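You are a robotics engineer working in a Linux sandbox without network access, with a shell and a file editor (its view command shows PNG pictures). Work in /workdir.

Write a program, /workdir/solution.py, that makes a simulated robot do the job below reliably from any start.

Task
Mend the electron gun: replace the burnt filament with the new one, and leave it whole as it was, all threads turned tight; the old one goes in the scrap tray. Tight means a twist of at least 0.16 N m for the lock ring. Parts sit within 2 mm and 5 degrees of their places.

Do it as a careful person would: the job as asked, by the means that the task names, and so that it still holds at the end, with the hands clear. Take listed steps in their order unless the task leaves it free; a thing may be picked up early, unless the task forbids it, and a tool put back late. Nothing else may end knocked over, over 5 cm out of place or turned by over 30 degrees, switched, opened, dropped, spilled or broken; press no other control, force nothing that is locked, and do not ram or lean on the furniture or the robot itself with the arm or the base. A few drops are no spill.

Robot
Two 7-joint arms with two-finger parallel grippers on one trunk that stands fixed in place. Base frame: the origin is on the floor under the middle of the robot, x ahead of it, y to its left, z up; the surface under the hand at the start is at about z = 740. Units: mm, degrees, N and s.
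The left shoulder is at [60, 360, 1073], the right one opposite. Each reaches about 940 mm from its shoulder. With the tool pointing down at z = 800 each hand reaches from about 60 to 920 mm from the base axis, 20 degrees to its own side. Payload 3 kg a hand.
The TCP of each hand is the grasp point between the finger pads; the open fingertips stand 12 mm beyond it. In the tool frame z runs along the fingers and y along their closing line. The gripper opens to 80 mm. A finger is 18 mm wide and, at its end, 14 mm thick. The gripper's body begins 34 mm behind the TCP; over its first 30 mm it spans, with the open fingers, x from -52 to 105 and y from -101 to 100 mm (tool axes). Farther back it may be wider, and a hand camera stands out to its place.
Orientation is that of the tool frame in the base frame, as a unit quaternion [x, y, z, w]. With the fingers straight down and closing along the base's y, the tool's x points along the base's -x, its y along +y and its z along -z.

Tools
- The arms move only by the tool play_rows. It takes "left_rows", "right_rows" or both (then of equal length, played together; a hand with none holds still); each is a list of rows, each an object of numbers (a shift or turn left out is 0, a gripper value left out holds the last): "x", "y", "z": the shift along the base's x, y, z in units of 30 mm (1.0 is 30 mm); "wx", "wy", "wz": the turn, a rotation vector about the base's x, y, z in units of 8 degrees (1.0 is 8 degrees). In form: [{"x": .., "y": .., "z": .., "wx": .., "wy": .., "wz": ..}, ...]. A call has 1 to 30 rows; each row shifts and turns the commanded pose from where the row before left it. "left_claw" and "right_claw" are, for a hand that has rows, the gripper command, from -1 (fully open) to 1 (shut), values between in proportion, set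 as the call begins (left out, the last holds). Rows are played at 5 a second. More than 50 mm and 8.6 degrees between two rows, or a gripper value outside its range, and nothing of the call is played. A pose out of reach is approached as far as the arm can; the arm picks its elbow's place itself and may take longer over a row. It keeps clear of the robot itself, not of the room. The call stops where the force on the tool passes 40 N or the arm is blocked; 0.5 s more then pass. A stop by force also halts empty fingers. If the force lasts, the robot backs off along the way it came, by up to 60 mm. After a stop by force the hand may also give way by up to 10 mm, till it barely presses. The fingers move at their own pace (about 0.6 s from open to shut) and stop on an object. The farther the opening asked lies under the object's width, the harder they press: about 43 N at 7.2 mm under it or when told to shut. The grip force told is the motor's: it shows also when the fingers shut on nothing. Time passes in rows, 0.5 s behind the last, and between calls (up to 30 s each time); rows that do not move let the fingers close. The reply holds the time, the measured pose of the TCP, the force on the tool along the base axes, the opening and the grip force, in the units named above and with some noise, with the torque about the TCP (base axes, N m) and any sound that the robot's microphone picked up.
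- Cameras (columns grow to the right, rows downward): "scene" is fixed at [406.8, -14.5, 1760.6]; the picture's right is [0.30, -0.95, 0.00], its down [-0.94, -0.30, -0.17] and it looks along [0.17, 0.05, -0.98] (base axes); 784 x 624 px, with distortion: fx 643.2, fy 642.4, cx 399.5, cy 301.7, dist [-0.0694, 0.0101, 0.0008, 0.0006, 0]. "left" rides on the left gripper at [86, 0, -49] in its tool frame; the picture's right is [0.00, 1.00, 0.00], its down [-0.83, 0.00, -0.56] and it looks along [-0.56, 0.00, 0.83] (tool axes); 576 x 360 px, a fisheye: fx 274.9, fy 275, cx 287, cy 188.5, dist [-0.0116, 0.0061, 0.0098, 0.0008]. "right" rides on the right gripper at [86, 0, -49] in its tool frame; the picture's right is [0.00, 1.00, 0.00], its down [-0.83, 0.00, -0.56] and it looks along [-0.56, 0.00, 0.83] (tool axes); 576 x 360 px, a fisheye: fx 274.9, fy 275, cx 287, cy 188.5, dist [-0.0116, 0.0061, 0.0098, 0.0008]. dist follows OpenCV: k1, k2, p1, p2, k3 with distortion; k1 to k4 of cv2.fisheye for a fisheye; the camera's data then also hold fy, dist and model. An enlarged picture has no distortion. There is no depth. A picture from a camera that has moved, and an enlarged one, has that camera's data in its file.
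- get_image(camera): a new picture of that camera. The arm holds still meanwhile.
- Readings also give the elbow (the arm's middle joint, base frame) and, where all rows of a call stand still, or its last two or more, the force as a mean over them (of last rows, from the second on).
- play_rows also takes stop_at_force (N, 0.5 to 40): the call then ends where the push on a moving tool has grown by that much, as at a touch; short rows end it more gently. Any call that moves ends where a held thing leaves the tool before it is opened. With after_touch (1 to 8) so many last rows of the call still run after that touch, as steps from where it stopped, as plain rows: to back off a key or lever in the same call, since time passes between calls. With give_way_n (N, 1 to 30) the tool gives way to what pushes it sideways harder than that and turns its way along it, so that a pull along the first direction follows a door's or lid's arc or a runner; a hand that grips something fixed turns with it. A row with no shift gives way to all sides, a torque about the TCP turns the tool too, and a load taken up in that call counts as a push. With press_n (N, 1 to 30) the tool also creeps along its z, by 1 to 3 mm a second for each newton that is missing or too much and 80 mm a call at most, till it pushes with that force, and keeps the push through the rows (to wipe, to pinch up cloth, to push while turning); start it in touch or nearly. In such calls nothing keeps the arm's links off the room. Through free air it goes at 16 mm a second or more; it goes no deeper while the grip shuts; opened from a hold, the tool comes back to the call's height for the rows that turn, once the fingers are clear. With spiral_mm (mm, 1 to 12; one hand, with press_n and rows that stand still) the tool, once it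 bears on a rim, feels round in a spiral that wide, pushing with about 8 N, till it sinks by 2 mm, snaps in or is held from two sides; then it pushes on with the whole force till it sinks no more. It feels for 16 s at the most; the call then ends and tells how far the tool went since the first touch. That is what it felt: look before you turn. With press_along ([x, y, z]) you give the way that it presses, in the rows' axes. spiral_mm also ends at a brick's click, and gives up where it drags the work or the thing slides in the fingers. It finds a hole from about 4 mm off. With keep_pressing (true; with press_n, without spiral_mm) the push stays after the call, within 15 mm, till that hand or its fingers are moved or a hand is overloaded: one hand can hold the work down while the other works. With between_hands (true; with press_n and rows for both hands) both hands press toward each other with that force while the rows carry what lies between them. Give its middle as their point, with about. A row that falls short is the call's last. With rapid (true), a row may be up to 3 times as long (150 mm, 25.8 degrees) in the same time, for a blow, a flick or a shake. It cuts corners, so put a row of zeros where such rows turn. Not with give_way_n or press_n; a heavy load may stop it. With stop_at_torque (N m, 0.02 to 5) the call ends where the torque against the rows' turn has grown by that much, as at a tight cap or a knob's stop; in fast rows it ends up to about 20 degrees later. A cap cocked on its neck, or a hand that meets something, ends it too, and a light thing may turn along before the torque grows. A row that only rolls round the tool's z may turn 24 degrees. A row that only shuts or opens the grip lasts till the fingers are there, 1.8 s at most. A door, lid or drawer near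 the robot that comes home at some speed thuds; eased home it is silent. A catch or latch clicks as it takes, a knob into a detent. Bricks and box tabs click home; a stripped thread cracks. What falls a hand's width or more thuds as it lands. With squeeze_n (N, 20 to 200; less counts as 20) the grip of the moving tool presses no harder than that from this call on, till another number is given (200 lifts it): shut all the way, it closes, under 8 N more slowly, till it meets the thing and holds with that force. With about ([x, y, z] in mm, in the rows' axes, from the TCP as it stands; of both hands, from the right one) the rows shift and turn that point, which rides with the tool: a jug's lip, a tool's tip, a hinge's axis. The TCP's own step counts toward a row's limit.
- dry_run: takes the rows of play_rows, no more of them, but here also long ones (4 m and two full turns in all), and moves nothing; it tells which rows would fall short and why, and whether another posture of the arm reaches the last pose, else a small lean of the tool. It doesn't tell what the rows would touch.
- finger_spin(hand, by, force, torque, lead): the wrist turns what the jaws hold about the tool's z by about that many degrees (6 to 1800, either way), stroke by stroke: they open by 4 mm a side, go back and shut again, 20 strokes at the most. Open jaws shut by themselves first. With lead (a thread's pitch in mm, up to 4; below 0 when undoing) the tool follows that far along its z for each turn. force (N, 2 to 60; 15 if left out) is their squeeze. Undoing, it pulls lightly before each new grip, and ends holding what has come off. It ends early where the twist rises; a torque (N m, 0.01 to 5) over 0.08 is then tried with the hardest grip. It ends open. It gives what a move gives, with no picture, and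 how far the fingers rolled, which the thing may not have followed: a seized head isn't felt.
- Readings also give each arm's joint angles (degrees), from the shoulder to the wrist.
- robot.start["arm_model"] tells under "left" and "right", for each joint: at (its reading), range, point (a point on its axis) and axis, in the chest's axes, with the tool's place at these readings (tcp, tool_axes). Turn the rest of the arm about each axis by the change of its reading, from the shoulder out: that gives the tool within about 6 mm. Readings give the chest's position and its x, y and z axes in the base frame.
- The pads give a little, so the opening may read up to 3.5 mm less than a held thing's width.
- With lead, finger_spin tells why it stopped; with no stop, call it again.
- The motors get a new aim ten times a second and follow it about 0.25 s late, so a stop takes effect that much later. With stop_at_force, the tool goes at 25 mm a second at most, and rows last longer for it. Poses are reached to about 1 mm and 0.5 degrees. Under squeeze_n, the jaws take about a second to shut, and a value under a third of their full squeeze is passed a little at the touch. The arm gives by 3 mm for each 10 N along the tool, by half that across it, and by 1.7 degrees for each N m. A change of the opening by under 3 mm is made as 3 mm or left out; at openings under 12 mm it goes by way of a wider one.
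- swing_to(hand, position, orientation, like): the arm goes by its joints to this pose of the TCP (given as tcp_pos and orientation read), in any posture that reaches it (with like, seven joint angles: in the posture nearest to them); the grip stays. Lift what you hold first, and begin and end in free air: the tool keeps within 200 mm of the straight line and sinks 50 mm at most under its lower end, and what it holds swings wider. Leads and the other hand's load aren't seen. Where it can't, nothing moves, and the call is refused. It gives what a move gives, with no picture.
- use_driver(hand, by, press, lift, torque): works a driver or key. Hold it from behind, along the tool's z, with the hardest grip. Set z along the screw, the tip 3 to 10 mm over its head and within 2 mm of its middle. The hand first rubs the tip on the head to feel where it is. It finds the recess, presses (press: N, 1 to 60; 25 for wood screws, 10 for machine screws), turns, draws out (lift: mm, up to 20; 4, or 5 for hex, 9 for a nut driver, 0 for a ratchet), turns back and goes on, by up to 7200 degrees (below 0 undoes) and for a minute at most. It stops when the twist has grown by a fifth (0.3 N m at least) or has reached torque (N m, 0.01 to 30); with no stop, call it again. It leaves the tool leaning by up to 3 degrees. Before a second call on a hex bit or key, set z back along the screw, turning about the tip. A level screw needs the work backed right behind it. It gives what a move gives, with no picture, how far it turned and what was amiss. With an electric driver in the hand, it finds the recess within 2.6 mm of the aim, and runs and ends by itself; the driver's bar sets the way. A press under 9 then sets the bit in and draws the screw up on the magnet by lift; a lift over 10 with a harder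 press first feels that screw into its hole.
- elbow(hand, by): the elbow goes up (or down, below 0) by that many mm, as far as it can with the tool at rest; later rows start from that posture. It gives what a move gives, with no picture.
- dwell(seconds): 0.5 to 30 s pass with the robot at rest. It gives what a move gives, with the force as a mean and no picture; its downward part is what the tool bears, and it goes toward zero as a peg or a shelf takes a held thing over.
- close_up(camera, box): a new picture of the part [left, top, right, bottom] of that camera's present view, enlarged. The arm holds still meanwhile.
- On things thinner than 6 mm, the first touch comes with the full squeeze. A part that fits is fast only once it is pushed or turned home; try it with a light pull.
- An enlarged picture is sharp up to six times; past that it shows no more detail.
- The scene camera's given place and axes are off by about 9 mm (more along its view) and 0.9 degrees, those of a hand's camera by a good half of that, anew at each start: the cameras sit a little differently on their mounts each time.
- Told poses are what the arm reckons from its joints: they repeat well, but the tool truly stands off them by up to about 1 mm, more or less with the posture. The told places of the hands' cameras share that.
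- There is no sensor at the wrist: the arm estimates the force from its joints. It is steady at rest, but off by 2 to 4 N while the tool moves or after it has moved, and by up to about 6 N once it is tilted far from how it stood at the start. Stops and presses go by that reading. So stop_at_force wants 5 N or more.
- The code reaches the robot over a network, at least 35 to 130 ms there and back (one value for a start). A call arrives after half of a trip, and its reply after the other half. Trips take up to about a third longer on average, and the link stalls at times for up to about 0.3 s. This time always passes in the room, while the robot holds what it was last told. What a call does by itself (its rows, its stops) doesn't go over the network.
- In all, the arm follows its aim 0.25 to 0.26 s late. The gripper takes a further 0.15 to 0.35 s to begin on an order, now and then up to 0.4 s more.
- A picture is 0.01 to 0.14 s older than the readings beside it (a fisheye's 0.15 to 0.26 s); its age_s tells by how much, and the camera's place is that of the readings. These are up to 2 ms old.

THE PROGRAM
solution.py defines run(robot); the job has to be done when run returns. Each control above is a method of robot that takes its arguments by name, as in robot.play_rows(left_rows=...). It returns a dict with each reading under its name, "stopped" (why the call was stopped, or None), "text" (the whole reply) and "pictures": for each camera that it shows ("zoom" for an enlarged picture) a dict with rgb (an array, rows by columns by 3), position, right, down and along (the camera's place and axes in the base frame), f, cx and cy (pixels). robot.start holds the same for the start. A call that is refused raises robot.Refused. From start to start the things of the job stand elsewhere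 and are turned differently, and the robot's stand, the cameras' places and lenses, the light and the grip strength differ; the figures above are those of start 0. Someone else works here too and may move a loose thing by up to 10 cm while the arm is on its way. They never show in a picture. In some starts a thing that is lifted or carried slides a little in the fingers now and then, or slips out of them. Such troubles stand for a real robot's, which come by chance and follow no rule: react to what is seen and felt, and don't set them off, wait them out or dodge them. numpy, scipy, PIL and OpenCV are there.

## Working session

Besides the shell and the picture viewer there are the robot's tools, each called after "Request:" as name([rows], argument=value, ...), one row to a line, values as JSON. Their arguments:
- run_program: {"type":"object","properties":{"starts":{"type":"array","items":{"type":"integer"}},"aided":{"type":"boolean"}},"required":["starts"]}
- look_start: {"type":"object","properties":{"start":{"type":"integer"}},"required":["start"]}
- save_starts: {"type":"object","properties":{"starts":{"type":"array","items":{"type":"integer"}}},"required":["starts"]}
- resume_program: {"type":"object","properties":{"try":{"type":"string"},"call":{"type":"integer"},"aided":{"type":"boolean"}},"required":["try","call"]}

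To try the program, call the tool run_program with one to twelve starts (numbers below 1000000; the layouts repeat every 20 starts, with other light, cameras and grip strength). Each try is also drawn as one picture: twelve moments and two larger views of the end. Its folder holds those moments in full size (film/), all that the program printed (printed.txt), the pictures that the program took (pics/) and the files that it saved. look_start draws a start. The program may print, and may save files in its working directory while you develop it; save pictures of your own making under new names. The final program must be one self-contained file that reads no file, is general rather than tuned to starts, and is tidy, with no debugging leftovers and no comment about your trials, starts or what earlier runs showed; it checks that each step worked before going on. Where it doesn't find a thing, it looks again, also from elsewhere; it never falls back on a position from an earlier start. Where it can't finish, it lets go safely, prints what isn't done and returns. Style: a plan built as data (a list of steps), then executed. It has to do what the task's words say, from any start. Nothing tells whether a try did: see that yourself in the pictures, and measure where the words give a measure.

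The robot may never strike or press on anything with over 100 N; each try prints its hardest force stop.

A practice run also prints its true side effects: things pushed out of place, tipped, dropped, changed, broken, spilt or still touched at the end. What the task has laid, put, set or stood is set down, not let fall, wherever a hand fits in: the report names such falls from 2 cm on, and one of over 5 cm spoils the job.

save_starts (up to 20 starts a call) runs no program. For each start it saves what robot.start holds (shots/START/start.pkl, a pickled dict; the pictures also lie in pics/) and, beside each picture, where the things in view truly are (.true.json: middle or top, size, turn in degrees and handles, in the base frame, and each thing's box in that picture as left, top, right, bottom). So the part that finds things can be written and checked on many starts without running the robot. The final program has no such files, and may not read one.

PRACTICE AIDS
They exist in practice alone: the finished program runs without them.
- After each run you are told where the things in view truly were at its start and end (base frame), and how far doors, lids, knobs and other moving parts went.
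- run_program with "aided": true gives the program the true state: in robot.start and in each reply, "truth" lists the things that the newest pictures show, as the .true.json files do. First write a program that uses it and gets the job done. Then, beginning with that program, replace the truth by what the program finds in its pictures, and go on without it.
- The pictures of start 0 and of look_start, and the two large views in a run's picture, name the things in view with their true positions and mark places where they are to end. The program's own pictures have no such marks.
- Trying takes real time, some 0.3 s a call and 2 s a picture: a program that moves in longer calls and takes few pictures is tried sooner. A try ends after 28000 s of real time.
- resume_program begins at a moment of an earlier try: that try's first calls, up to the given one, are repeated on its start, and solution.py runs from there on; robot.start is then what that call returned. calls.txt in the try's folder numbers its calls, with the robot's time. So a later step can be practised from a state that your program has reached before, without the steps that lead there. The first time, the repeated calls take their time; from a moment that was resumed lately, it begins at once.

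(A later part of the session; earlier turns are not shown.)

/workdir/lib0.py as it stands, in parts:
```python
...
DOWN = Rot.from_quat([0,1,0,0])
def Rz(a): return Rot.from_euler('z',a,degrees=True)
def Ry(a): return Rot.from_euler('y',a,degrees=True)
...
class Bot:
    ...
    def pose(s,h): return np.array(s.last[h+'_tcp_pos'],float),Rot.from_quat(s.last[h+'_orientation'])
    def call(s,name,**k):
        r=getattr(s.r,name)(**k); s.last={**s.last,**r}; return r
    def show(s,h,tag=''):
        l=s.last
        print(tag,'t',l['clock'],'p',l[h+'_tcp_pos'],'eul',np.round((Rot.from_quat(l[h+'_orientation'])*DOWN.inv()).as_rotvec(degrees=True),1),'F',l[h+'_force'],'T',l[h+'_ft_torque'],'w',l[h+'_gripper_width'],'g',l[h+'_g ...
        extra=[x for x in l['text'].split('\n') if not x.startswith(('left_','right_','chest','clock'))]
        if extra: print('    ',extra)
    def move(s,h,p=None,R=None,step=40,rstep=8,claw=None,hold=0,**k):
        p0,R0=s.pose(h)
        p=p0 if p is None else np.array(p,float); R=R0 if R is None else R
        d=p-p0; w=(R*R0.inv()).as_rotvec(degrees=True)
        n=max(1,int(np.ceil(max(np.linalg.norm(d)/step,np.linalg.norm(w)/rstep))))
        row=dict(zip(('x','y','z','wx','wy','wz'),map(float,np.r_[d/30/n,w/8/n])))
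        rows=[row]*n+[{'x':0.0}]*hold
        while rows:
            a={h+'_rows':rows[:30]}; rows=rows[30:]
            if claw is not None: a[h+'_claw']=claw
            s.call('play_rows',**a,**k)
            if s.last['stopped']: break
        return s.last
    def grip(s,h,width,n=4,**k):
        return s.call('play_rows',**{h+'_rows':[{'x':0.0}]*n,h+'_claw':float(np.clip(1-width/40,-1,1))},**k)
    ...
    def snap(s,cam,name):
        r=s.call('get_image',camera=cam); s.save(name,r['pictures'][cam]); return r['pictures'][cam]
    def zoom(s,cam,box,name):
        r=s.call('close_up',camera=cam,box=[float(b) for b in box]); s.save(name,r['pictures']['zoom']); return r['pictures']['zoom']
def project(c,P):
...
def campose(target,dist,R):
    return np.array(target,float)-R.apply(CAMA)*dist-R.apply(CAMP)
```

Request:
run_program(starts=[0], aided=true)

```text
start 0: the program ran to its end; ended at 21 s after 29 calls; force stops 0; side effects: none; picture: runs/003_start0/film.png
truly, at the start (base frame, mm): new filament middle [495.0, -60.0, 751.0], turned 58.0 degrees; dust cover middle [620.0, 100.0, 846.0], turned -90.0 degrees; lock ring middle [620.0, 100.0, 823.0], turned -90.0 degrees; gun scrap top [654.0, -195.0, 744.0], turned -81.0 degrees; scrap tray middle [654.0, -195.0, 753.0], turned -81.0 degrees; filament holder middle [567.0, -46.0, 747.0], turned -97.0 degrees
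truly, at the end (base frame, mm): new filament middle [495.0, -60.0, 751.0], turned 58.0 degrees; dust cover middle [620.0, 100.0, 846.0], turned -90.0 degrees; lock ring middle [620.0, 100.0, 823.0], turned -90.0 degrees; gun scrap top [654.0, -195.0, 744.0], turned -81.0 degrees; filament holder middle [567.0, -46.0, 747.0], turned -97.0 degrees; scrap tray middle [654.0, -195.0, 753.0], turned -81.0 degrees
, 'text', 'clock', 'left_tcp_pos', 'left_orientation', 'left_force', 'left_ft_torque', 'left_gripper_width', 'left_grasp_force', 'left_joint angles', 'left_elbow', 'right_tcp_pos', 'right_orientation', 'right_force', 'right_ft_torque', 'right_gripper_width', 'right_grasp_force', 'right_joint angles', 'right_elbow', 'chest position', 'chest axes', 'truth', 'pictures', 'arm_model', '2.26 times; it has an f, cx and cy of its own', "left joints allow a turn about the tool's z of"]) dict_keys([])
 t 3.8 p [605.0, 60.8, 1077.6] eul [ -0.1 -24.8   0.1] F [-1.9, -0.9, -1.0] T [0.03, -0.3, 0.2] w 79.9 g 0.0 stop None
     ["right joints allow a turn about the tool's z of: [60.0, -280.0]"]
gun t 7.0 p [539.5, 100.9, 932.8] eul [  0.1 -20.2   0. ] F [-1.3, -0.3, -0.5] T [-0.06, -0.17, -0.08] w 79.9 g 0.1 stop None
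     ["right joints allow a turn about the tool's z of: [100.0, -290.0]"]
{'position': array([442. , 100.7, 948.8]), 'right': array([-7.0e-04,  1.0e+00,  1.3e-03]), 'down': array([ 5.831e-01, -7.000e-04,  8.124e-01]), 'along': array([ 0.8124,  0.0014, -0.5831]), 'f': 1079.1, 'cx': 293.9, 'cy': 292.6, 'age_s': 0.219, 'rgb': (576, 576, 3)}
hold t 10.7 p [541.4, -46.7, 866.9] eul [-0.3  0.  -0.2] F [-0.8, -0.4, -1.8] T [0.06, -0.03, 0.16] w 79.9 g 0.0 stop None
     ["right joints allow a turn about the tool's z of: [120.0, -280.0]"]
{'position': array([455.4, -45.9, 915.7]), 'right': array([ 0.0036,  1.    , -0.0075]), 'down': array([0.8274, 0.0012, 0.5615]), 'along': array([ 0.5615, -0.0083, -0.8274]), 'f': 1079.1, 'cx': 279.2, 'cy': 292.1, 'age_s': 0.222, 'rgb': (576, 576, 3)}
fil t 14.1 p [497.2, -59.6, 826.3] eul [0.  0.3 0.2] F [-0.6, -1.3, -0.6] T [0.13, 0.03, 0.14] w 79.9 g 0.1 stop None
     ["right joints allow a turn about the tool's z of: [120.0, -280.0]"]
{'position': array([411.5, -59.8, 875.6]), 'right': array([-0.0049,  1.    , -0.    ]), 'down': array([0.8314, 0.0041, 0.5558]), 'along': array([ 0.5558,  0.0027, -0.8314]), 'f': 1725.0, 'cx': 297.5, 'cy': 286.6, 'age_s': 0.195, 'rgb': (576, 576, 3)}
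fil2 t 19.6 p [494.4, -57.7, 826.5] eul [ 0.3 -0.1 90.2] F [-0.2, 0.2, -0.4] T [0.08, -0.08, -0.04] w 79.9 g 0.1 stop None
     ["right joints allow a turn about the tool's z of: [210.0, -190.0]"]
{'position': array([ 494.9, -144. ,  874.8]), 'right': array([-1.    , -0.0034,  0.0022]), 'down': array([-0.0015,  0.8253,  0.5648]), 'along': array([-0.0037,  0.5647, -0.8253]), 'f': 1725.0, 'cx': 296.3, 'cy': 297.5, 'age_s': 0.216, 'rgb': (576, 576, 3)}
```

```bash
cd /workdir; ls runs/003_start0 runs/003_start0/pics; head -c 1800 runs/003_start0/printed.txt; cat runs/003_start0/calls.txt | head; cd runs/003_start0; python3 -c "
import cv2,numpy as np
a=[cv2.imread(f'leaf_{k}.png') for k in 'abcd']
print([i.shape for i in a])
cv2.imwrite('/workdir/tmp/a.png',np.vstack([np.hstack(a[:2]),np.hstack(a[2:])]))
a=[cv2.imread(f'{k}_z.png') for k in ['gun','hold','fil','fil2']]
cv2.imwrite('/workdir/tmp/b.png',np.vstack([np.hstack(a[:2]),np.hstack(a[2:])]))
"
```

```text
runs/003_start0:
calls.txt
fil2_full.pkl
fil2_full.png
fil2_z.pkl
fil2_z.png
fil_full.pkl
fil_full.png
fil_z.pkl
fil_z.png
film
film.png
gun_full.pkl
gun_full.png
gun_z.pkl
gun_z.png
hold_full.pkl
hold_full.png
hold_z.pkl
hold_z.png
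leaf_a.pkl
leaf_a.png
leaf_b.pkl
leaf_b.png
leaf_c.pkl
leaf_c.png
leaf_d.pkl
leaf_d.png
leaf_full.pkl
leaf_full.png
leaf_scene.pkl
leaf_scene.png
leaf_z.pkl
leaf_z.png
pics
printed.txt
solution.py

runs/003_start0/pics:
000_left.json
000_left.png
000_right.json
000_right.png
000_scene.json
000_scene.png
001_zoom.json
001_zoom.png
004_right.json
004_right.png
005_zoom.json
005_zoom.png
006_zoom.json
006_zoom.png
007_zoom.json
007_zoom.png
008_zoom.json
008_zoom.png
009_zoom.json
009_zoom.png
013_right.json
013_right.png
014_zoom.json
014_zoom.png
018_right.json
018_right.png
019_zoom.json
019_zoom.png
024_right.json
024_right.png
025_zoom.json
025_zoom.png
030_right.json
030_right.png
031_zoom.json
031_zoom.png
{'position': array([ 406.8,  -14.5, 1760.6]), 'right': array([ 0.3001, -0.9539,  0.    ]), 'down': array([-0.9394, -0.2955, -0.1737]), 'along': array([ 0.1657,  0.0521, -0.9848]), 'f': 1450.6, 'cx': 274.8, 'cy': 762.5, 'age_s': 0.037, 'rgb': (630, 784, 3)}
clock: 2.0
left_tcp_pos: [449.9, 450.0, 1119.9]
left_orientation: [0.001, 1.0, -0.002, 0.001]
left_force: [0.9, 1.0, -0.7]
left_ft_torque: [-0.15, -0.06, 0.02]
left_gripper_width: 79.9
left_grasp_force: 0.1
left_joint angles: [-4.5, -28.4, -7.6, 139.6, -3.6, 68.5, -9.9]
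left_elbow: [-19.1, 364.9, 1389.8]
right_tcp_pos: [563.3, -161.7, 1073.6]
right_orientation: [0.0, 1.0, 0.0, 0.0]
right_force: [0.4, 0.6, -0.1]
right_ft_torque: [-0.05, 0.23, 0.23]
right_gripper_width: 79.9
right_grasp_force: 0.2
right_joint angles: [13.7, -1.2, 7.8, 119.6, 0.2, 61.7, 21.4]
right_elbow: [130.0, -330.9, 1391.0]
left joints allow a turn about the tool's z of: [250.0, -190.0]
chest position: [0.2, -0.3, 1072.9]
chest axes: [[1.0, 0.0001, -0.0002], [-0.0001, 1.0, 0.0002], [0.0002, -0.0002, 1.0]] dict_keys(['stopped', 'text', 'clock', 'left_tcp_pos', 'left_orientation', 'left_force', 'left_ft_torque', 'left_gripper_width', 'left_grasp_force', 'left_joint angles', 'left_elbow', 'right_tcp_pos', 'right_orientation', 'right_force', 'right_ft_torque', 'right_gripper_width', 'right_grasp_force', 'right_joint angles', 'right_elbow', 'chest position', 'chest axes', 'truth', 'pictures', 'arm_model', '2.26 times; it has an f, cx and cy of its own', "left joints allow a turn about the tool's z of"]) dict_keys([])
 t 3.8 p [605.0, 60.8, 1077.6] eul [ -0.1 -24.8   0.1] F [-1.9, -0.9, -1.0] T [0.03, -0.3, 0.2] w 79.9 g 0.0 stop None
     ["right joints allow a turn about the tool's z of: [60.0, -280.0]"]
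gun t 7.0 p [539.5, 100.9, 932.8] eul [  0.1 -20.1 0.1 s close_up
2 2.0 s play_rows
3 3.8 s play_rows
4 3.9 s get_image
5 4.1 s close_up
6 4.2 s close_up
7 4.3 s close_up
8 4.5 s close_up
9 4.7 s close_up
10 5.9 s play_rows
[(576, 576, 3), (576, 576, 3), (576, 576, 3), (576, 576, 3)]
```

View /workdir/tmp/a.png

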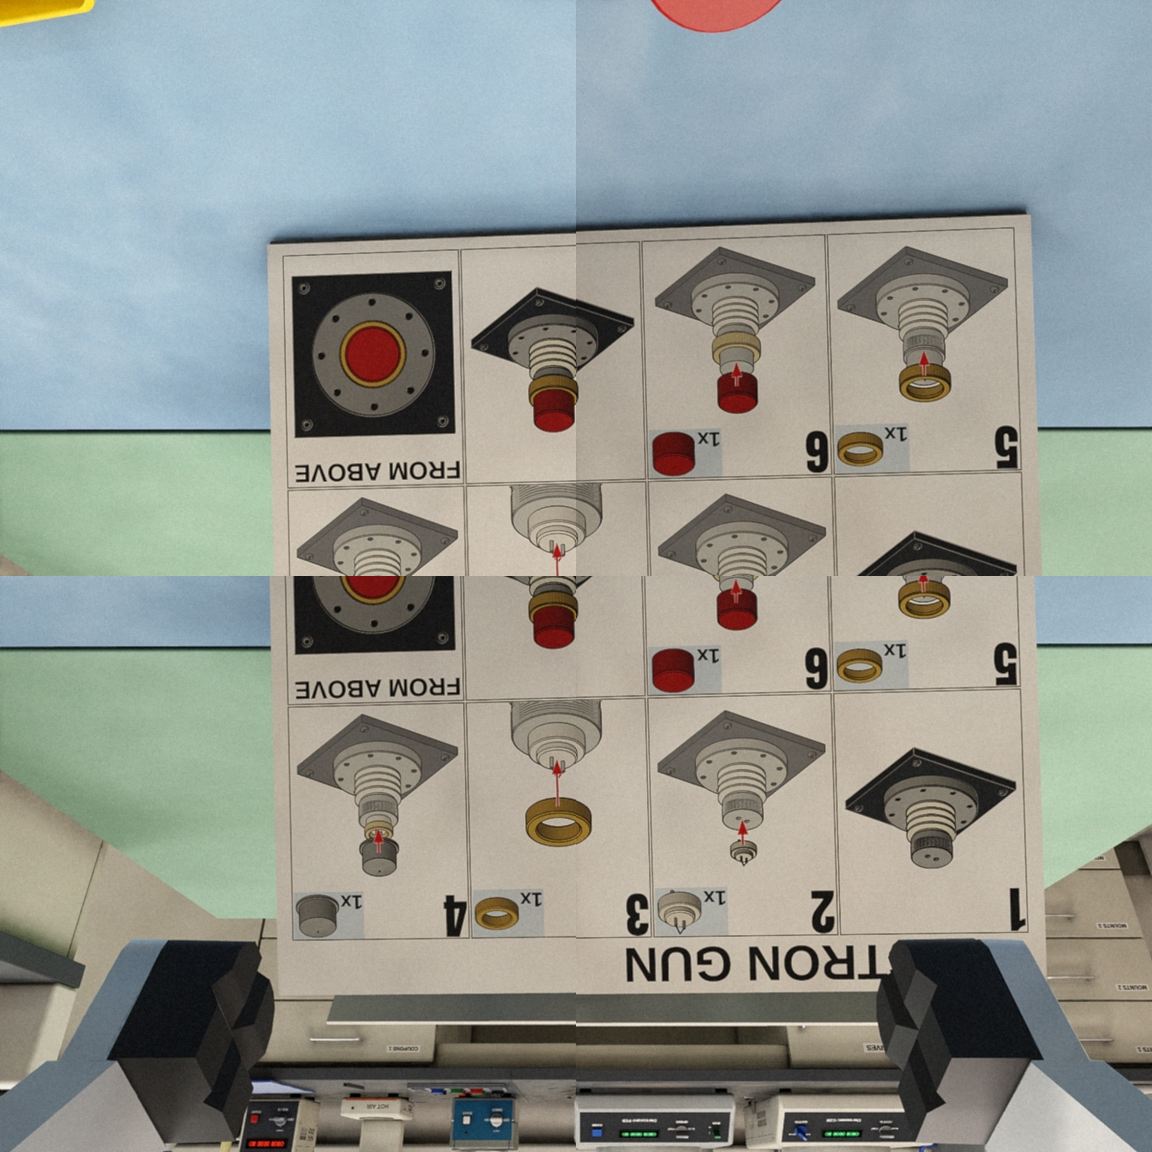

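View /workdir/tmp/b.png

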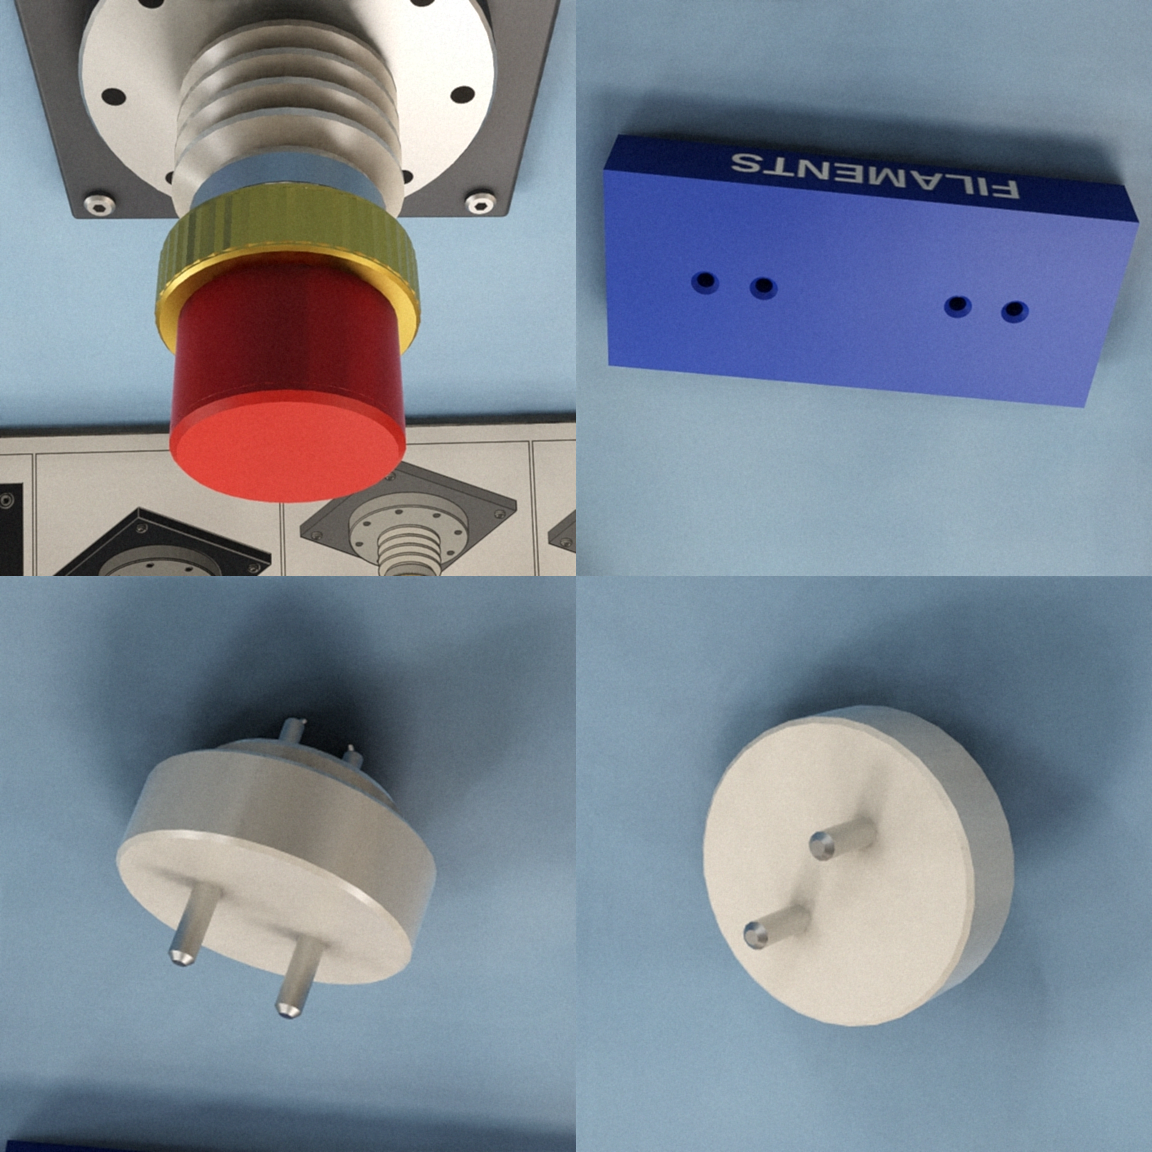

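```bash
cd /workdir; python3 - <<'EOF'
s=open('lib0.py').read()
s=s.replace("if not x.startswith(('left_','right_','chest','clock'))","if not x.startswith(('left_','right_','chest','clock')) and 'joints allow' not in x")
s+='''
def look(b,h,P,d,R,name,s=45,move=True):
    if move: b.move(h,campose(P,d,R),R,hold=2)
    c=b.snap(h,name+'_full'); u=project(c,P)
    b.zoom(h,[u[0]-s,u[1]-s,u[0]+s,u[1]+s],name)
    print(name,'truth',[(t['name'],t.get('centre'),t['size'],t['yaw'],t.get('tilt'),t.get('foot_top_z')) for t in b.last.get('truth',[]) if t['name'] not in('gun scrap','scrap tray','filament holder','leaflet')])
'''
open('lib0.py','w').write(s)
EOF
cat > ex2.py <<'EOF'
def run(robot):
    b=Bot(robot); h='right'
    b.move('left',[450,450,1120])
    G=np.array([620,100,0.])
    b.move(h,G+[0,0,950],DOWN)
    b.zoom(h,[130,250,226,346],'padL'); b.grip(h,30); b.zoom(h,[207,220,367,360],'pads'); b.grip(h,65)
    b.move(h,G+[0,0,848],DOWN,hold=2); b.show(h,'at cover')
    b.grip(h,0,n=7,squeeze_n=30); b.show(h,'grip')
    for i in range(8):
        b.move(h,b.pose(h)[0]+[0,0,3],hold=2); b.show(h,'pull')
    b.move(h,G+[0,0,900],DOWN,hold=2); b.show(h,'up')
    b.move(h,[480,200,900],DOWN); b.move(h,[480,200,765],DOWN); b.move(h,[480,200,750],DOWN,stop_at_force=6); b.show(h,'down')
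    b.grip(h,65); b.move(h,[480,200,920],DOWN)
    look(b,h,G+[0,0,830],170,Ry(-15)*DOWN,'nocover',60)
    b.move(h,G+[0,0,920],DOWN); b.grip(h,70)
    b.move(h,G+[0,0,827],DOWN,hold=2); b.show(h,'at ring')
    for i in range(3):
        b.call('finger_spin',hand=h,by=-720,force=30,lead=-1.5); b.show(h,'spin')
        if b.last[h+'_gripper_width']<55: break
    look(b,h,G+[0,0,830],170,DOWN,'spun',70,move=False)
EOF
cat lib0.py ex2.py > solution.py
```

```text
(no output)
```

Request:
run_program(starts=[0], aided=true)

```text
start 0: the program crashed; ended at 150 s after 32 calls; force stops 0; side effects: gun lock is still touched; picture: runs/004_start0/film.png
truly, at the start (base frame, mm): new filament middle [495.0, -60.0, 751.0], turned 58.0 degrees; dust cover middle [620.0, 100.0, 846.0], turned -90.0 degrees; lock ring middle [620.0, 100.0, 823.0], turned -90.0 degrees; gun scrap top [654.0, -195.0, 744.0], turned -81.0 degrees; scrap tray middle [654.0, -195.0, 753.0], turned -81.0 degrees; filament holder middle [567.0, -46.0, 747.0], turned -97.0 degrees
truly, at the end (base frame, mm): new filament middle [495.0, -60.0, 751.0], turned 58.0 degrees; grid cup middle [620.0, 100.0, 840.0], turned -90.0 degrees; dust cover middle [480.0, 201.0, 754.0], turned -90.0 degrees; lock ring middle [620.0, 100.0, 833.0], turned 180.0 degrees; gun scrap top [654.0, -195.0, 744.0], turned -81.0 degrees; filament holder middle [567.0, -46.0, 747.0], turned -97.0 degrees; leaflet middle [922.0, 99.0, 873.0], turned -87.0 degrees; scrap tray middle [654.0, -195.0, 753.0], turned -81.0 degrees
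.] F [-0.8, -0.7, -3.1] T [0.06, 0.18, -0.01] w 44.9 g 26.9 stop None
down t 28.4 p [480.4, 201.0, 756.9] eul [0. 0. 0.] F [-0.2, 0.1, -1.4] T [-0.11, 0.13, 0.21] w 44.9 g 26.5 stop stopped in row 1 (right hand): the force on the tool changed by as much as was asked; the commanded pose now lies on the row's line, as far along as the tool got
     ["stopped in row 1 (right hand): the force on the tool changed by as much as was asked; the commanded pose now lies on the row's line, as far along as the tool got"]
nocover truth [('new filament', [495.0, -60.0, 751.0], [28.0, 28.0, 26.0], 58.0, 144, [732.0, 770.0]), ('grid cup', [620.0, 100.0, 840.0], [44.0, 44.0, 31.0], -90.0, 0, [824.0, 855.0]), ('dust cover', [480.0, 201.0, 754.0], [45.0, 45.0, 29.0], -90.0, 0, [740.0, 769.0]), ('lock ring', [620.0, 100.0, 823.0], [54.0, 54.0, 16.0], -90.0, 0, [815.0, 831.0])]
at ring t 38.1 p [619.6, 100.0, 826.7] eul [-0.3 -0.2  0. ] F [-1.0, -0.2, -3.3] T [-0.01, 0.03, 0.07] w 70.0 g 0.1 stop None
spin t 90.9 p [619.6, 99.9, 830.1] eul [   1.1    0.5 -179.7] F [-1.0, -0.3, -1.4] T [0.06, 0.02, 0.08] w 68.6 g 0.0 stop None
     ['fingers rolled: -720.0', 'strokes: 5']
spin t 150.0 p [619.3, 99.6, 837.7] eul [   0.5   -1.1 -109.7] F [1.4, -1.5, -3.6] T [-0.01, 0.39, 0.06] w 52.8 g 25.9 stop it has come off its thread and is still held
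     ['fingers rolled: -670.0', 'strokes: 6', 'stopped: it has come off its thread and is still held']
Traceback (most recent call last):
  File "solution.py", line 81, in run
    look(b,h,G+[0,0,830],170,DOWN,'spun',70,move=False)
    ~~~~^^^^^^^^^^^^^^^^^^^^^^^^^^^^^^^^^^^^^^^^^^^^^^^
  File "solution.py", line 60, in look
    b.zoom(h,[u[0]-s,u[1]-s,u[0]+s,u[1]+s],name)
    ~~~~~~^^^^^^^^^^^^^^^^^^^^^^^^^^^^^^^^^^^^^^
  File "solution.py", line 39, in zoom
    r=s.call('close_up',camera=cam,box=[float(b) for b in box]); s.save(name,r['pictures']['zoom']); return r['pictures']['zoom']
  File "solution.py", line 13, in call
    r=getattr(s.r,name)(**k); s.last={**s.last,**r}; return r
Refused: 365.8232501711958 is not a number from 0 to 360
```

```bash
cd /workdir/runs/004_start0; head -14 printed.txt; tail -8 calls.txt; python3 -c "
import cv2,numpy as np
a=[cv2.resize(cv2.imread(f'{k}.png'),(576,576)) for k in ['padL','pads','nocover','spun_full']]
cv2.imwrite('/workdir/tmp/b.png',np.vstack([np.hstack(a[:2]),np.hstack(a[2:])]))
"
```

```text
at cover t 9.8 p [620.2, 99.6, 848.0] eul [0. 0. 0.] F [0.1, -0.3, -2.3] T [0.3, 0.16, 0.14] w 65.3 g 0.1 stop None
grip t 12.9 p [620.1, 99.6, 848.0] eul [0. 0. 0.] F [0.2, -0.3, -2.2] T [0.26, 0.17, 0.11] w 44.9 g 26.0 stop None
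pull t 14.1 p [620.1, 99.9, 851.1] eul [0. 0. 0.] F [-0.3, 0.3, -1.9] T [-0.06, 0.13, 0.19] w 44.9 g 26.6 stop None
pull t 15.3 p [620.0, 99.7, 854.4] eul [0. 0. 0.] F [0.3, -1.0, -3.3] T [0.15, 0.33, 0.12] w 44.9 g 26.0 stop None
pull t 16.6 p [620.0, 99.8, 857.3] eul [0. 0. 0.] F [0.3, 0.3, -3.9] T [-0.13, 0.1, 0.04] w 44.9 g 25.8 stop None
pull t 17.8 p [620.0, 99.7, 860.2] eul [0. 0. 0.] F [1.3, -0.5, -2.9] T [0.12, 0.27, -0.1] w 44.9 g 25.9 stop None
pull t 19.0 p [619.8, 99.6, 863.2] eul [0. 0. 0.] F [0.0, -0.9, -2.8] T [0.17, 0.02, 0.0] w 44.9 g 26.3 stop None
pull t 20.2 p [620.1, 99.7, 866.2] eul [0. 0. 0.] F [0.0, -0.2, -2.1] T [0.14, -0.09, -0.13] w 44.9 g 26.8 stop None
pull t 21.5 p [619.8, 99.9, 869.3] eul [0. 0. 0.] F [0.0, -0.3, -1.5] T [0.1, 0.02, -0.05] w 44.9 g 26.3 stop None
pull t 22.7 p [620.0, 99.7, 872.2] eul [0. 0. 0.] F [0.9, -0.3, -3.1] T [0.14, 0.1, 0.0] w 44.9 g 26.7 stop None
up t 23.9 p [620.1, 100.5, 899.6] eul [0. 0. 0.] F [-0.8, -0.7, -3.1] T [0.06, 0.18, -0.01] w 44.9 g 26.9 stop None
down t 28.4 p [480.4, 201.0, 756.9] eul [0. 0. 0.] F [-0.2, 0.1, -1.4] T [-0.11, 0.13, 0.21] w 44.9 g 26.5 stop stopped in row 1 (right hand): the force on the tool changed by as much as was asked; the commanded pose now lies on the row's line, as far along as the tool got
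     ["stopped in row 1 (right hand): the force on the tool changed by as much as was asked; the commanded pose now lies on the row's line, as far along as the tool got"]
nocover truth [('new filament', [495.0, -60.0, 751.0], [28.0, 28.0, 26.0], 58.0, 144, [732.0, 770.0]), ('grid cup', [620.0, 100.0, 840.0], [44.0, 44.0, 31.0], -90.0, 0, [824.0, 855.0]), ('dust cover', [480.0, 201.0, 754.0], [45.0, 45.0, 29.0], -90.0, 0, [740.0, 769.0]), ('lock ring', [620.0, 100.0, 823.0], [54.0, 54.0, 16.0], -90.0, 0, [815.0, 831.0])]
24 33.6 s get_image
25 33.7 s close_up
26 34.9 s play_rows
27 36.5 s play_rows
28 38.1 s play_rows
29 90.9 s finger_spin
30 150.0 s finger_spin
31 150.1 s get_image
```

View /workdir/tmp/b.png

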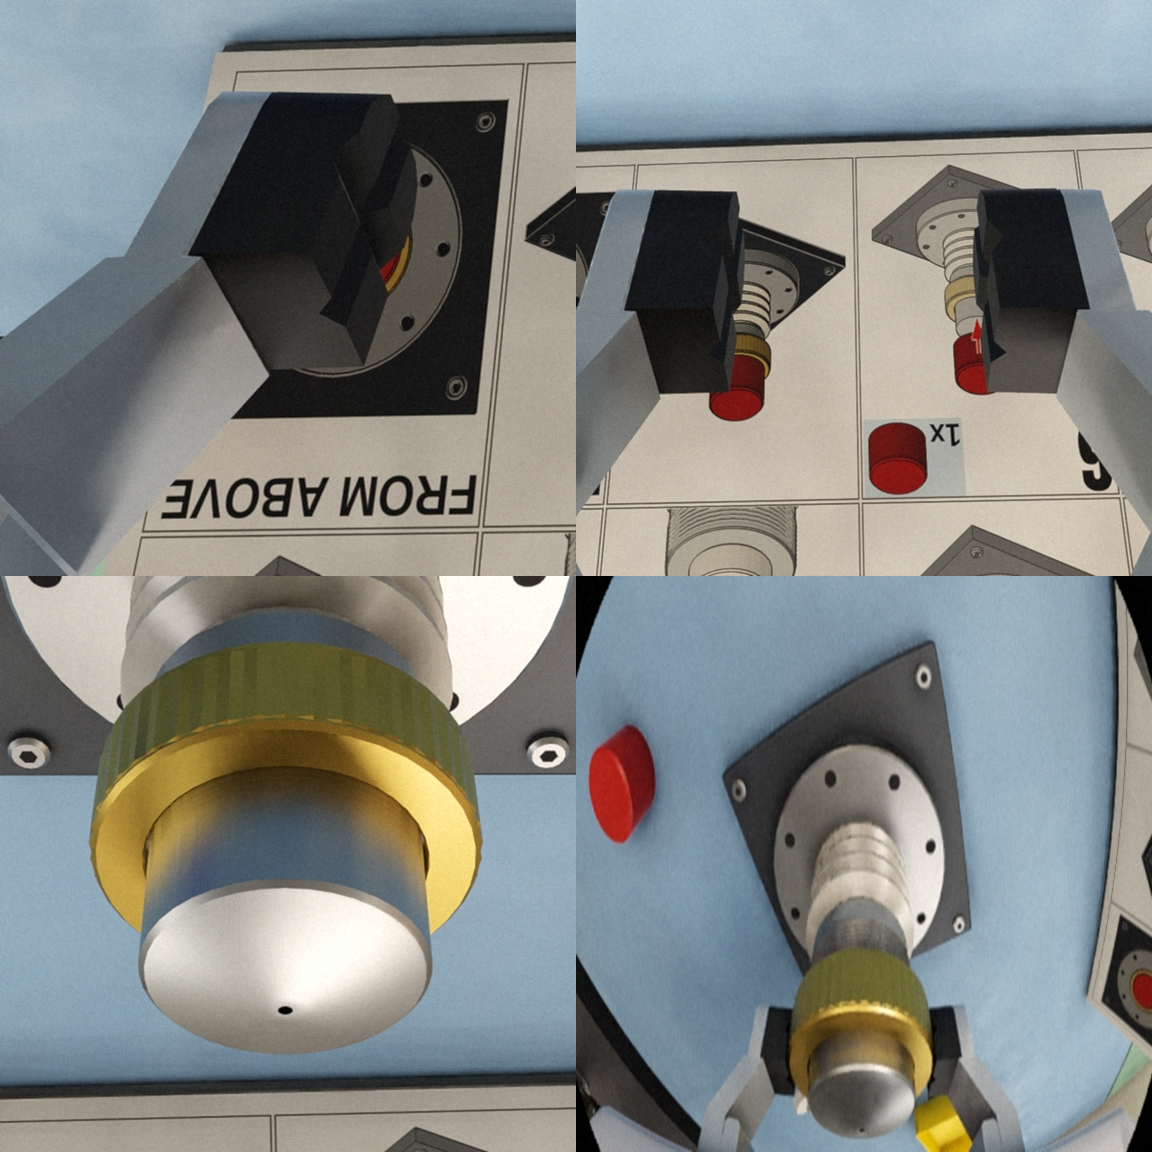

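```bash
cd /workdir; python3 - <<'EOF'
s=open('lib0.py').read()
s=s.replace("b.zoom(h,[u[0]-s,u[1]-s,u[0]+s,u[1]+s],name)","u=np.clip(u,[s,s],[576-s,360-s]); b.zoom(h,[u[0]-s,u[1]-s,u[0]+s,u[1]+s],name)")
open('lib0.py','w').write(s)
EOF
cat > ex3.py <<'EOF'
def run(robot):
    b=Bot(robot); h='right'
    G=np.array([620,100,0.])
    b.move(h,b.pose(h)[0]+[0,0,45],step=10,hold=2); b.show(h,'ring up')
    b.move(h,[480,110,890],DOWN); 
    look(b,h,b.pose(h)[0],170,DOWN,'ringheld',90,move=False)
    b.move(h,[480,110,765],DOWN); b.move(h,[480,110,745],DOWN,stop_at_force=6); b.show(h,'down')
    b.grip(h,70); b.move(h,[480,110,920],DOWN)
    look(b,h,G+[0,0,830],150,Ry(-25)*DOWN,'noring',60)
    b.move(h,G+[0,0,920],DOWN); b.grip(h,60)
    b.move(h,G+[0,0,844],DOWN,hold=2); b.show(h,'at cup')
    b.grip(h,0,n=7,squeeze_n=30); b.show(h,'grip')
    for i in range(4):
        b.move(h,b.pose(h)[0]+[0,0,3],hold=2); b.show(h,'pull')
    b.move(h,G+[0,0,900],DOWN,step=10,hold=2); b.show(h,'up')
    look(b,h,b.pose(h)[0],170,DOWN,'cupheld',90,move=False)
    b.move(h,[480,30,900],DOWN); b.move(h,[480,30,770],DOWN); b.move(h,[480,30,745],DOWN,stop_at_force=6); b.show(h,'down')
    b.grip(h,60); b.move(h,[480,30,920],DOWN)
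    look(b,h,G+[0,0,830],150,Ry(-25)*DOWN,'nocup',50)
    look(b,h,G+[0,0,830],150,Ry(10)*DOWN,'nocup2',50)
EOF
cat lib0.py ex3.py > solution.py
```

```text
(no output)
```

Request:
resume_program(try="runs/004_start0", call=30, aided=true)

```text
start 0: the program ran to its end; ended at 180 s after 33 calls; force stops 0; side effects: none; picture: runs/005_start0/film.png
truly, at the start (base frame, mm): new filament middle [495.0, -60.0, 751.0], turned 58.0 degrees; dust cover middle [620.0, 100.0, 846.0], turned -90.0 degrees; lock ring middle [620.0, 100.0, 823.0], turned -90.0 degrees; gun scrap top [654.0, -195.0, 744.0], turned -81.0 degrees; scrap tray middle [654.0, -195.0, 753.0], turned -81.0 degrees; filament holder middle [567.0, -46.0, 747.0], turned -97.0 degrees
truly, at the end (base frame, mm): 
ring up t 152.1 p [619.6, 99.3, 882.2] eul [   0.5   -1.1 -109.7] F [1.3, -1.5, -3.7] T [0.19, 0.18, 0.08] w 52.8 g 25.9 stop None
ringheld truth [('new filament', [495.0, -60.0, 751.0], [28.0, 28.0, 26.0], 58.0, 144, [732.0, 770.0]), ('grid cup', [620.0, 100.0, 840.0], [44.0, 44.0, 31.0], -90.0, 0, [824.0, 855.0]), ('dust cover', [480.0, 201.0, 754.0], [45.0, 45.0, 29.0], -90.0, 0, [740.0, 769.0]), ('lock ring', [574.0, 103.0, 881.0], [54.0, 54.0, 16.0], -145.0, 1, [873.0, 890.0])]
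down t 155.8 p [573.4, 103.4, 885.6] eul [  0.1  -0.6 -74.2] F [-0.7, 0.3, -2.0] T [0.11, 0.05, 0.1] w 52.8 g 25.8 stop None
     ['right hand out of reach, approached as far as the arm can: row 1 (row 1: joint 7 at its end (1 is at the shoulder); short by 17.0 mm and 7.0 degrees)']
noring truth []
at cup t 163.1 p [573.4, 103.4, 885.6] eul [  0.1  -0.6 -74.2] F [-0.7, 0.3, -1.0] T [0.1, 0.06, 0.1] w 60.1 g 0.0 stop None
     ['right hand out of reach, approached as far as the arm can: row 1 (row 1: joint 7 at its end (1 is at the shoulder); short by 6.0 mm and 7.0 degrees)']
grip t 166.9 p [573.4, 103.4, 885.6] eul [  0.1  -0.6 -74.2] F [-0.8, 0.3, -1.0] T [0.1, 0.05, 0.1] w 0.0 g 8.8 stop None
pull t 168.1 p [573.5, 103.3, 888.5] eul [  0.1  -0.6 -74.2] F [-1.0, 0.3, -1.2] T [0.07, -0.12, 0.04] w 0.0 g 9.2 stop None
pull t 169.3 p [573.7, 103.2, 891.4] eul [  0.4  -0.6 -74.2] F [-0.9, 0.1, -1.6] T [0.02, 0.04, 0.09] w 0.0 g 8.6 stop None
pull t 170.6 p [573.7, 103.3, 894.4] eul [  0.1  -0.7 -74.2] F [-0.8, -0.7, -0.9] T [0.01, 0.02, -0.08] w 0.0 g 8.7 stop None
pull t 171.8 p [573.4, 103.2, 897.3] eul [  0.2  -0.6 -74.1] F [-0.7, -0.2, -0.8] T [0.14, -0.05, 0.08] w 0.0 g 8.9 stop None
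up t 172.6 p [573.4, 103.2, 897.4] eul [  0.4  -0.6 -74.1] F [-0.7, -0.2, -0.8] T [0.14, -0.06, 0.08] w 0.0 g 8.8 stop None
     ['right hand out of reach, approached as far as the arm can: row 1 (row 1: joint 7 at its end (1 is at the shoulder); short by 5.0 mm and 7.0 degrees)']
cupheld truth []
down t 175.4 p [573.4, 103.2, 897.4] eul [  0.4  -0.6 -74.1] F [-0.7, -0.1, -0.8] T [0.13, -0.05, 0.08] w 0.0 g 8.9 stop None
     ['right hand out of reach, approached as far as the arm can: row 1 (row 1: joint 7 at its end (1 is at the shoulder); short by 19.0 mm and 7.0 degrees)']
nocup truth []
nocup2 truth []
```

```bash
cd /workdir; python3 - <<'EOF'
s=open('lib0.py').read()
a=s.index("        d=p-p0; w="); e=s.index("        while rows:")
s=s[:a]+'''        d=p-p0
        z0,z1=R0.apply([0,0,1]),R.apply([0,0,1]); ax=np.cross(z0,z1); an=np.arctan2(np.linalg.norm(ax),z0@z1); sw=ax/(np.linalg.norm(ax)+1e-12)*an
        tw=((Rot.from_rotvec(sw)*R0).inv()*R).as_rotvec(degrees=True)[2]
        j7=s.last[h+'_joint angles'][6]; sg=1 if h=='right' else -1
        tw=min((tw,tw-360,tw+360),key=lambda t:abs(j7+sg*t+45))if not -205<j7+sg*tw<115 else tw
        n=max(1,int(np.ceil(max(np.linalg.norm(d)/step,np.hypot(np.degrees(an),tw)/rstep))))
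        Rs=[Rot.from_rotvec(sw*i/n)*R0*Rz(tw*i/n) for i in range(n+1)]
        rows=[dict(zip(('x','y','z','wx','wy','wz'),map(float,np.r_[d/30/n,(Rs[i+1]*Rs[i].inv()).as_rotvec(degrees=True)/8]))) for i in range(n)]+[{'x':0.0}]*hold
'''+s[e:]
s=s.replace("            if s.last['stopped']: break","            if 'out of reach' in s.last['text']: print(s.last['text']); raise RuntimeError('reach')\n            if s.last['stopped']: break")
open('lib0.py','w').write(s)
EOF
cat lib0.py ex3.py > solution.py
```

```text
(no output)
```

Request:
resume_program(try="runs/004_start0", call=30, aided=true)

```text
start 0: the program ran to its end; ended at 196 s after 34 calls; force stops 0; side effects: none; picture: runs/006_start0/film.png
truly, at the start (base frame, mm): new filament middle [495.0, -60.0, 751.0], turned 58.0 degrees; dust cover middle [620.0, 100.0, 846.0], turned -90.0 degrees; lock ring middle [620.0, 100.0, 823.0], turned -90.0 degrees; gun scrap top [654.0, -195.0, 744.0], turned -81.0 degrees; scrap tray middle [654.0, -195.0, 753.0], turned -81.0 degrees; filament holder middle [567.0, -46.0, 747.0], turned -97.0 degrees
truly, at the end (base frame, mm): new filament middle [495.0, -60.0, 751.0], turned 58.0 degrees; spacer ring middle [620.0, 100.0, 838.0], turned -90.0 degrees; grid cup middle [480.0, 30.0, 755.0], turned -90.0 degrees; dust cover middle [480.0, 201.0, 754.0], turned -90.0 degrees; lock ring middle [481.0, 109.0, 748.0], turned -71.0 degrees; burnt filament middle [620.0, 100.0, 830.0], turned -90.0 degrees; gun scrap top [654.0, -195.0, 744.0], turned -81.0 degrees; filament holder middle [567.0, -46.0, 747.0], turned -97.0 degrees; leaflet middle [922.0, 99.0, 873.0], turned -87.0 degrees; scrap tray middle [654.0, -195.0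, 753.0], turned -81.0 degrees
 178.6 p [619.9, 99.5, 849.7] eul [0.1 0.2 0.1] F [0.2, 0.5, -4.4] T [-0.17, 0.23, 0.1] w 38.0 g 25.6 stop None
pull t 179.8 p [620.0, 99.4, 852.7] eul [0.1 0.2 0.1] F [0.7, 0.3, -4.1] T [-0.12, 0.17, 0.03] w 38.0 g 26.1 stop None
pull t 181.1 p [619.9, 99.5, 855.9] eul [0.1 0.2 0.1] F [0.1, -0.7, -4.4] T [0.17, 0.1, 0.02] w 38.0 g 25.6 stop None
up t 183.1 p [619.9, 100.3, 899.7] eul [ 0.  -0.2 -0.3] F [0.2, -0.2, -3.4] T [-0.11, 0.01, 0.03] w 38.0 g 26.2 stop None
cupheld truth [('new filament', [495.0, -60.0, 751.0], [28.0, 28.0, 26.0], 58.0, 144, [732.0, 770.0]), ('spacer ring', [620.0, 100.0, 838.0], [32.0, 32.0, 9.0], -90.0, 0, [833.0, 842.0]), ('grid cup', [620.0, 100.0, 896.0], [44.0, 44.0, 31.0], -90.0, 1, [880.0, 911.0]), ('dust cover', [480.0, 201.0, 754.0], [45.0, 45.0, 29.0], -90.0, 0, [740.0, 769.0]), ('lock ring', [481.0, 109.0, 748.0], [54.0, 54.0, 16.0], -71.0, 0, [740.0, 756.0]), ('burnt filament', [620.0, 100.0, 830.0], [28.0, 28.0, 26.0], -90.0, 0, [817.0, 843.0])]
down t 187.6 p [479.6, 30.9, 759.8] eul [0.  0.2 0.2] F [0.5, 0.8, -0.9] T [-0.01, 0.27, 0.18] w 38.0 g 26.0 stop stopped in row 1 (right hand): the force on the tool changed by as much as was asked; the commanded pose now lies on the row's line, as far along as the tool got
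     ["stopped in row 1 (right hand): the force on the tool changed by as much as was asked; the commanded pose now lies on the row's line, as far along as the tool got"]
nocup truth [('new filament', [495.0, -60.0, 751.0], [28.0, 28.0, 26.0], 58.0, 144, [732.0, 770.0]), ('spacer ring', [620.0, 100.0, 838.0], [32.0, 32.0, 9.0], -90.0, 0, [833.0, 842.0]), ('grid cup', [480.0, 30.0, 755.0], [44.0, 44.0, 31.0], -90.0, 0, [740.0, 771.0]), ('dust cover', [480.0, 201.0, 754.0], [45.0, 45.0, 29.0], -90.0, 0, [740.0, 769.0]), ('lock ring', [481.0, 109.0, 748.0], [54.0, 54.0, 16.0], -71.0, 0, [740.0, 756.0]), ('burnt filament', [620.0, 100.0, 830.0], [28.0, 28.0, 26.0], -90.0, 0, [817.0, 843.0])]
nocup2 truth [('new filament', [495.0, -60.0, 751.0], [28.0, 28.0, 26.0], 58.0, 144, [732.0, 770.0]), ('spacer ring', [620.0, 100.0, 838.0], [32.0, 32.0, 9.0], -90.0, 0, [833.0, 842.0]), ('grid cup', [480.0, 30.0, 755.0], [44.0, 44.0, 31.0], -90.0, 0, [740.0, 771.0]), ('dust cover', [480.0, 201.0, 754.0], [45.0, 45.0, 29.0], -90.0, 0, [740.0, 769.0]), ('lock ring', [481.0, 109.0, 748.0], [54.0, 54.0, 16.0], -71.0, 0, [740.0, 756.0]), ('burnt filament', [620.0, 100.0, 830.0], [28.0, 28.0, 26.0], -90.0, 0, [817.0, 843.0])]
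```

```bash
cd /workdir/runs/006_start0; cut -c1-200 printed.txt | head -12; tail -3 calls.txt; python3 -c "
import cv2,numpy as np
a=[cv2.resize(cv2.imread(f'{k}.png'),(576,576)) for k in ['ringheld','noring','cupheld','nocup','nocup2','nocup2_full']]
cv2.imwrite('/workdir/tmp/b.png',np.vstack([np.hstack(a[:3]),np.hstack(a[3:])]))
"
```

```text
ring up t 152.1 p [619.6, 99.3, 882.2] eul [   0.5   -1.1 -109.7] F [1.3, -1.5, -3.7] T [0.19, 0.18, 0.08] w 52.8 g 25.9 stop None
ringheld truth [('new filament', [495.0, -60.0, 751.0], [28.0, 28.0, 26.0], 58.0, 144, [732.0, 770.0]), ('grid cup', [620.0, 100.0, 840.0], [44.0, 44.0, 31.0], -90.0, 0, [824.0, 855.0]), ('dust cover'
down t 162.9 p [480.2, 109.5, 752.3] eul [ 0.2 -0.1  0. ] F [1.3, -1.3, 0.0] T [0.03, 0.31, 0.08] w 52.8 g 25.6 stop stopped in row 1 (right hand): the force on the tool changed by as much as was aske
     ["stopped in row 1 (right hand): the force on the tool changed by as much as was asked; the commanded pose now lies on the row's line, as far along as the tool got"]
noring truth [('new filament', [495.0, -60.0, 751.0], [28.0, 28.0, 26.0], 58.0, 144, [732.0, 770.0]), ('grid cup', [620.0, 100.0, 840.0], [44.0, 44.0, 31.0], -90.0, 0, [824.0, 855.0]), ('dust cover', 
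at cup t 173.3 p [620.0, 99.4, 843.6] eul [0.1 0.2 0.1] F [-1.0, -1.6, -2.2] T [0.22, 0.05, 0.13] w 59.7 g 0.0 stop None
grip t 176.2 p [619.8, 99.4, 843.8] eul [0.1 0.2 0.1] F [-1.0, -1.3, -2.2] T [0.12, 0.02, 0.11] w 38.0 g 25.5 stop None
pull t 177.4 p [619.9, 99.6, 846.4] eul [0.1 0.2 0.1] F [-0.7, -0.4, -3.5] T [0.07, 0.11, 0.17] w 38.0 g 25.7 stop None
pull t 178.6 p [619.9, 99.5, 849.7] eul [0.1 0.2 0.1] F [0.2, 0.5, -4.4] T [-0.17, 0.23, 0.1] w 38.0 g 25.6 stop None
pull t 179.8 p [620.0, 99.4, 852.7] eul [0.1 0.2 0.1] F [0.7, 0.3, -4.1] T [-0.12, 0.17, 0.03] w 38.0 g 26.1 stop None
pull t 181.1 p [619.9, 99.5, 855.9] eul [0.1 0.2 0.1] F [0.1, -0.7, -4.4] T [0.17, 0.1, 0.02] w 38.0 g 25.6 stop None
up t 183.1 p [619.9, 100.3, 899.7] eul [ 0.  -0.2 -0.3] F [0.2, -0.2, -3.4] T [-0.11, 0.01, 0.03] w 38.0 g 26.2 stop None
62 195.2 s play_rows
63 195.3 s get_image
64 195.5 s close_up
```

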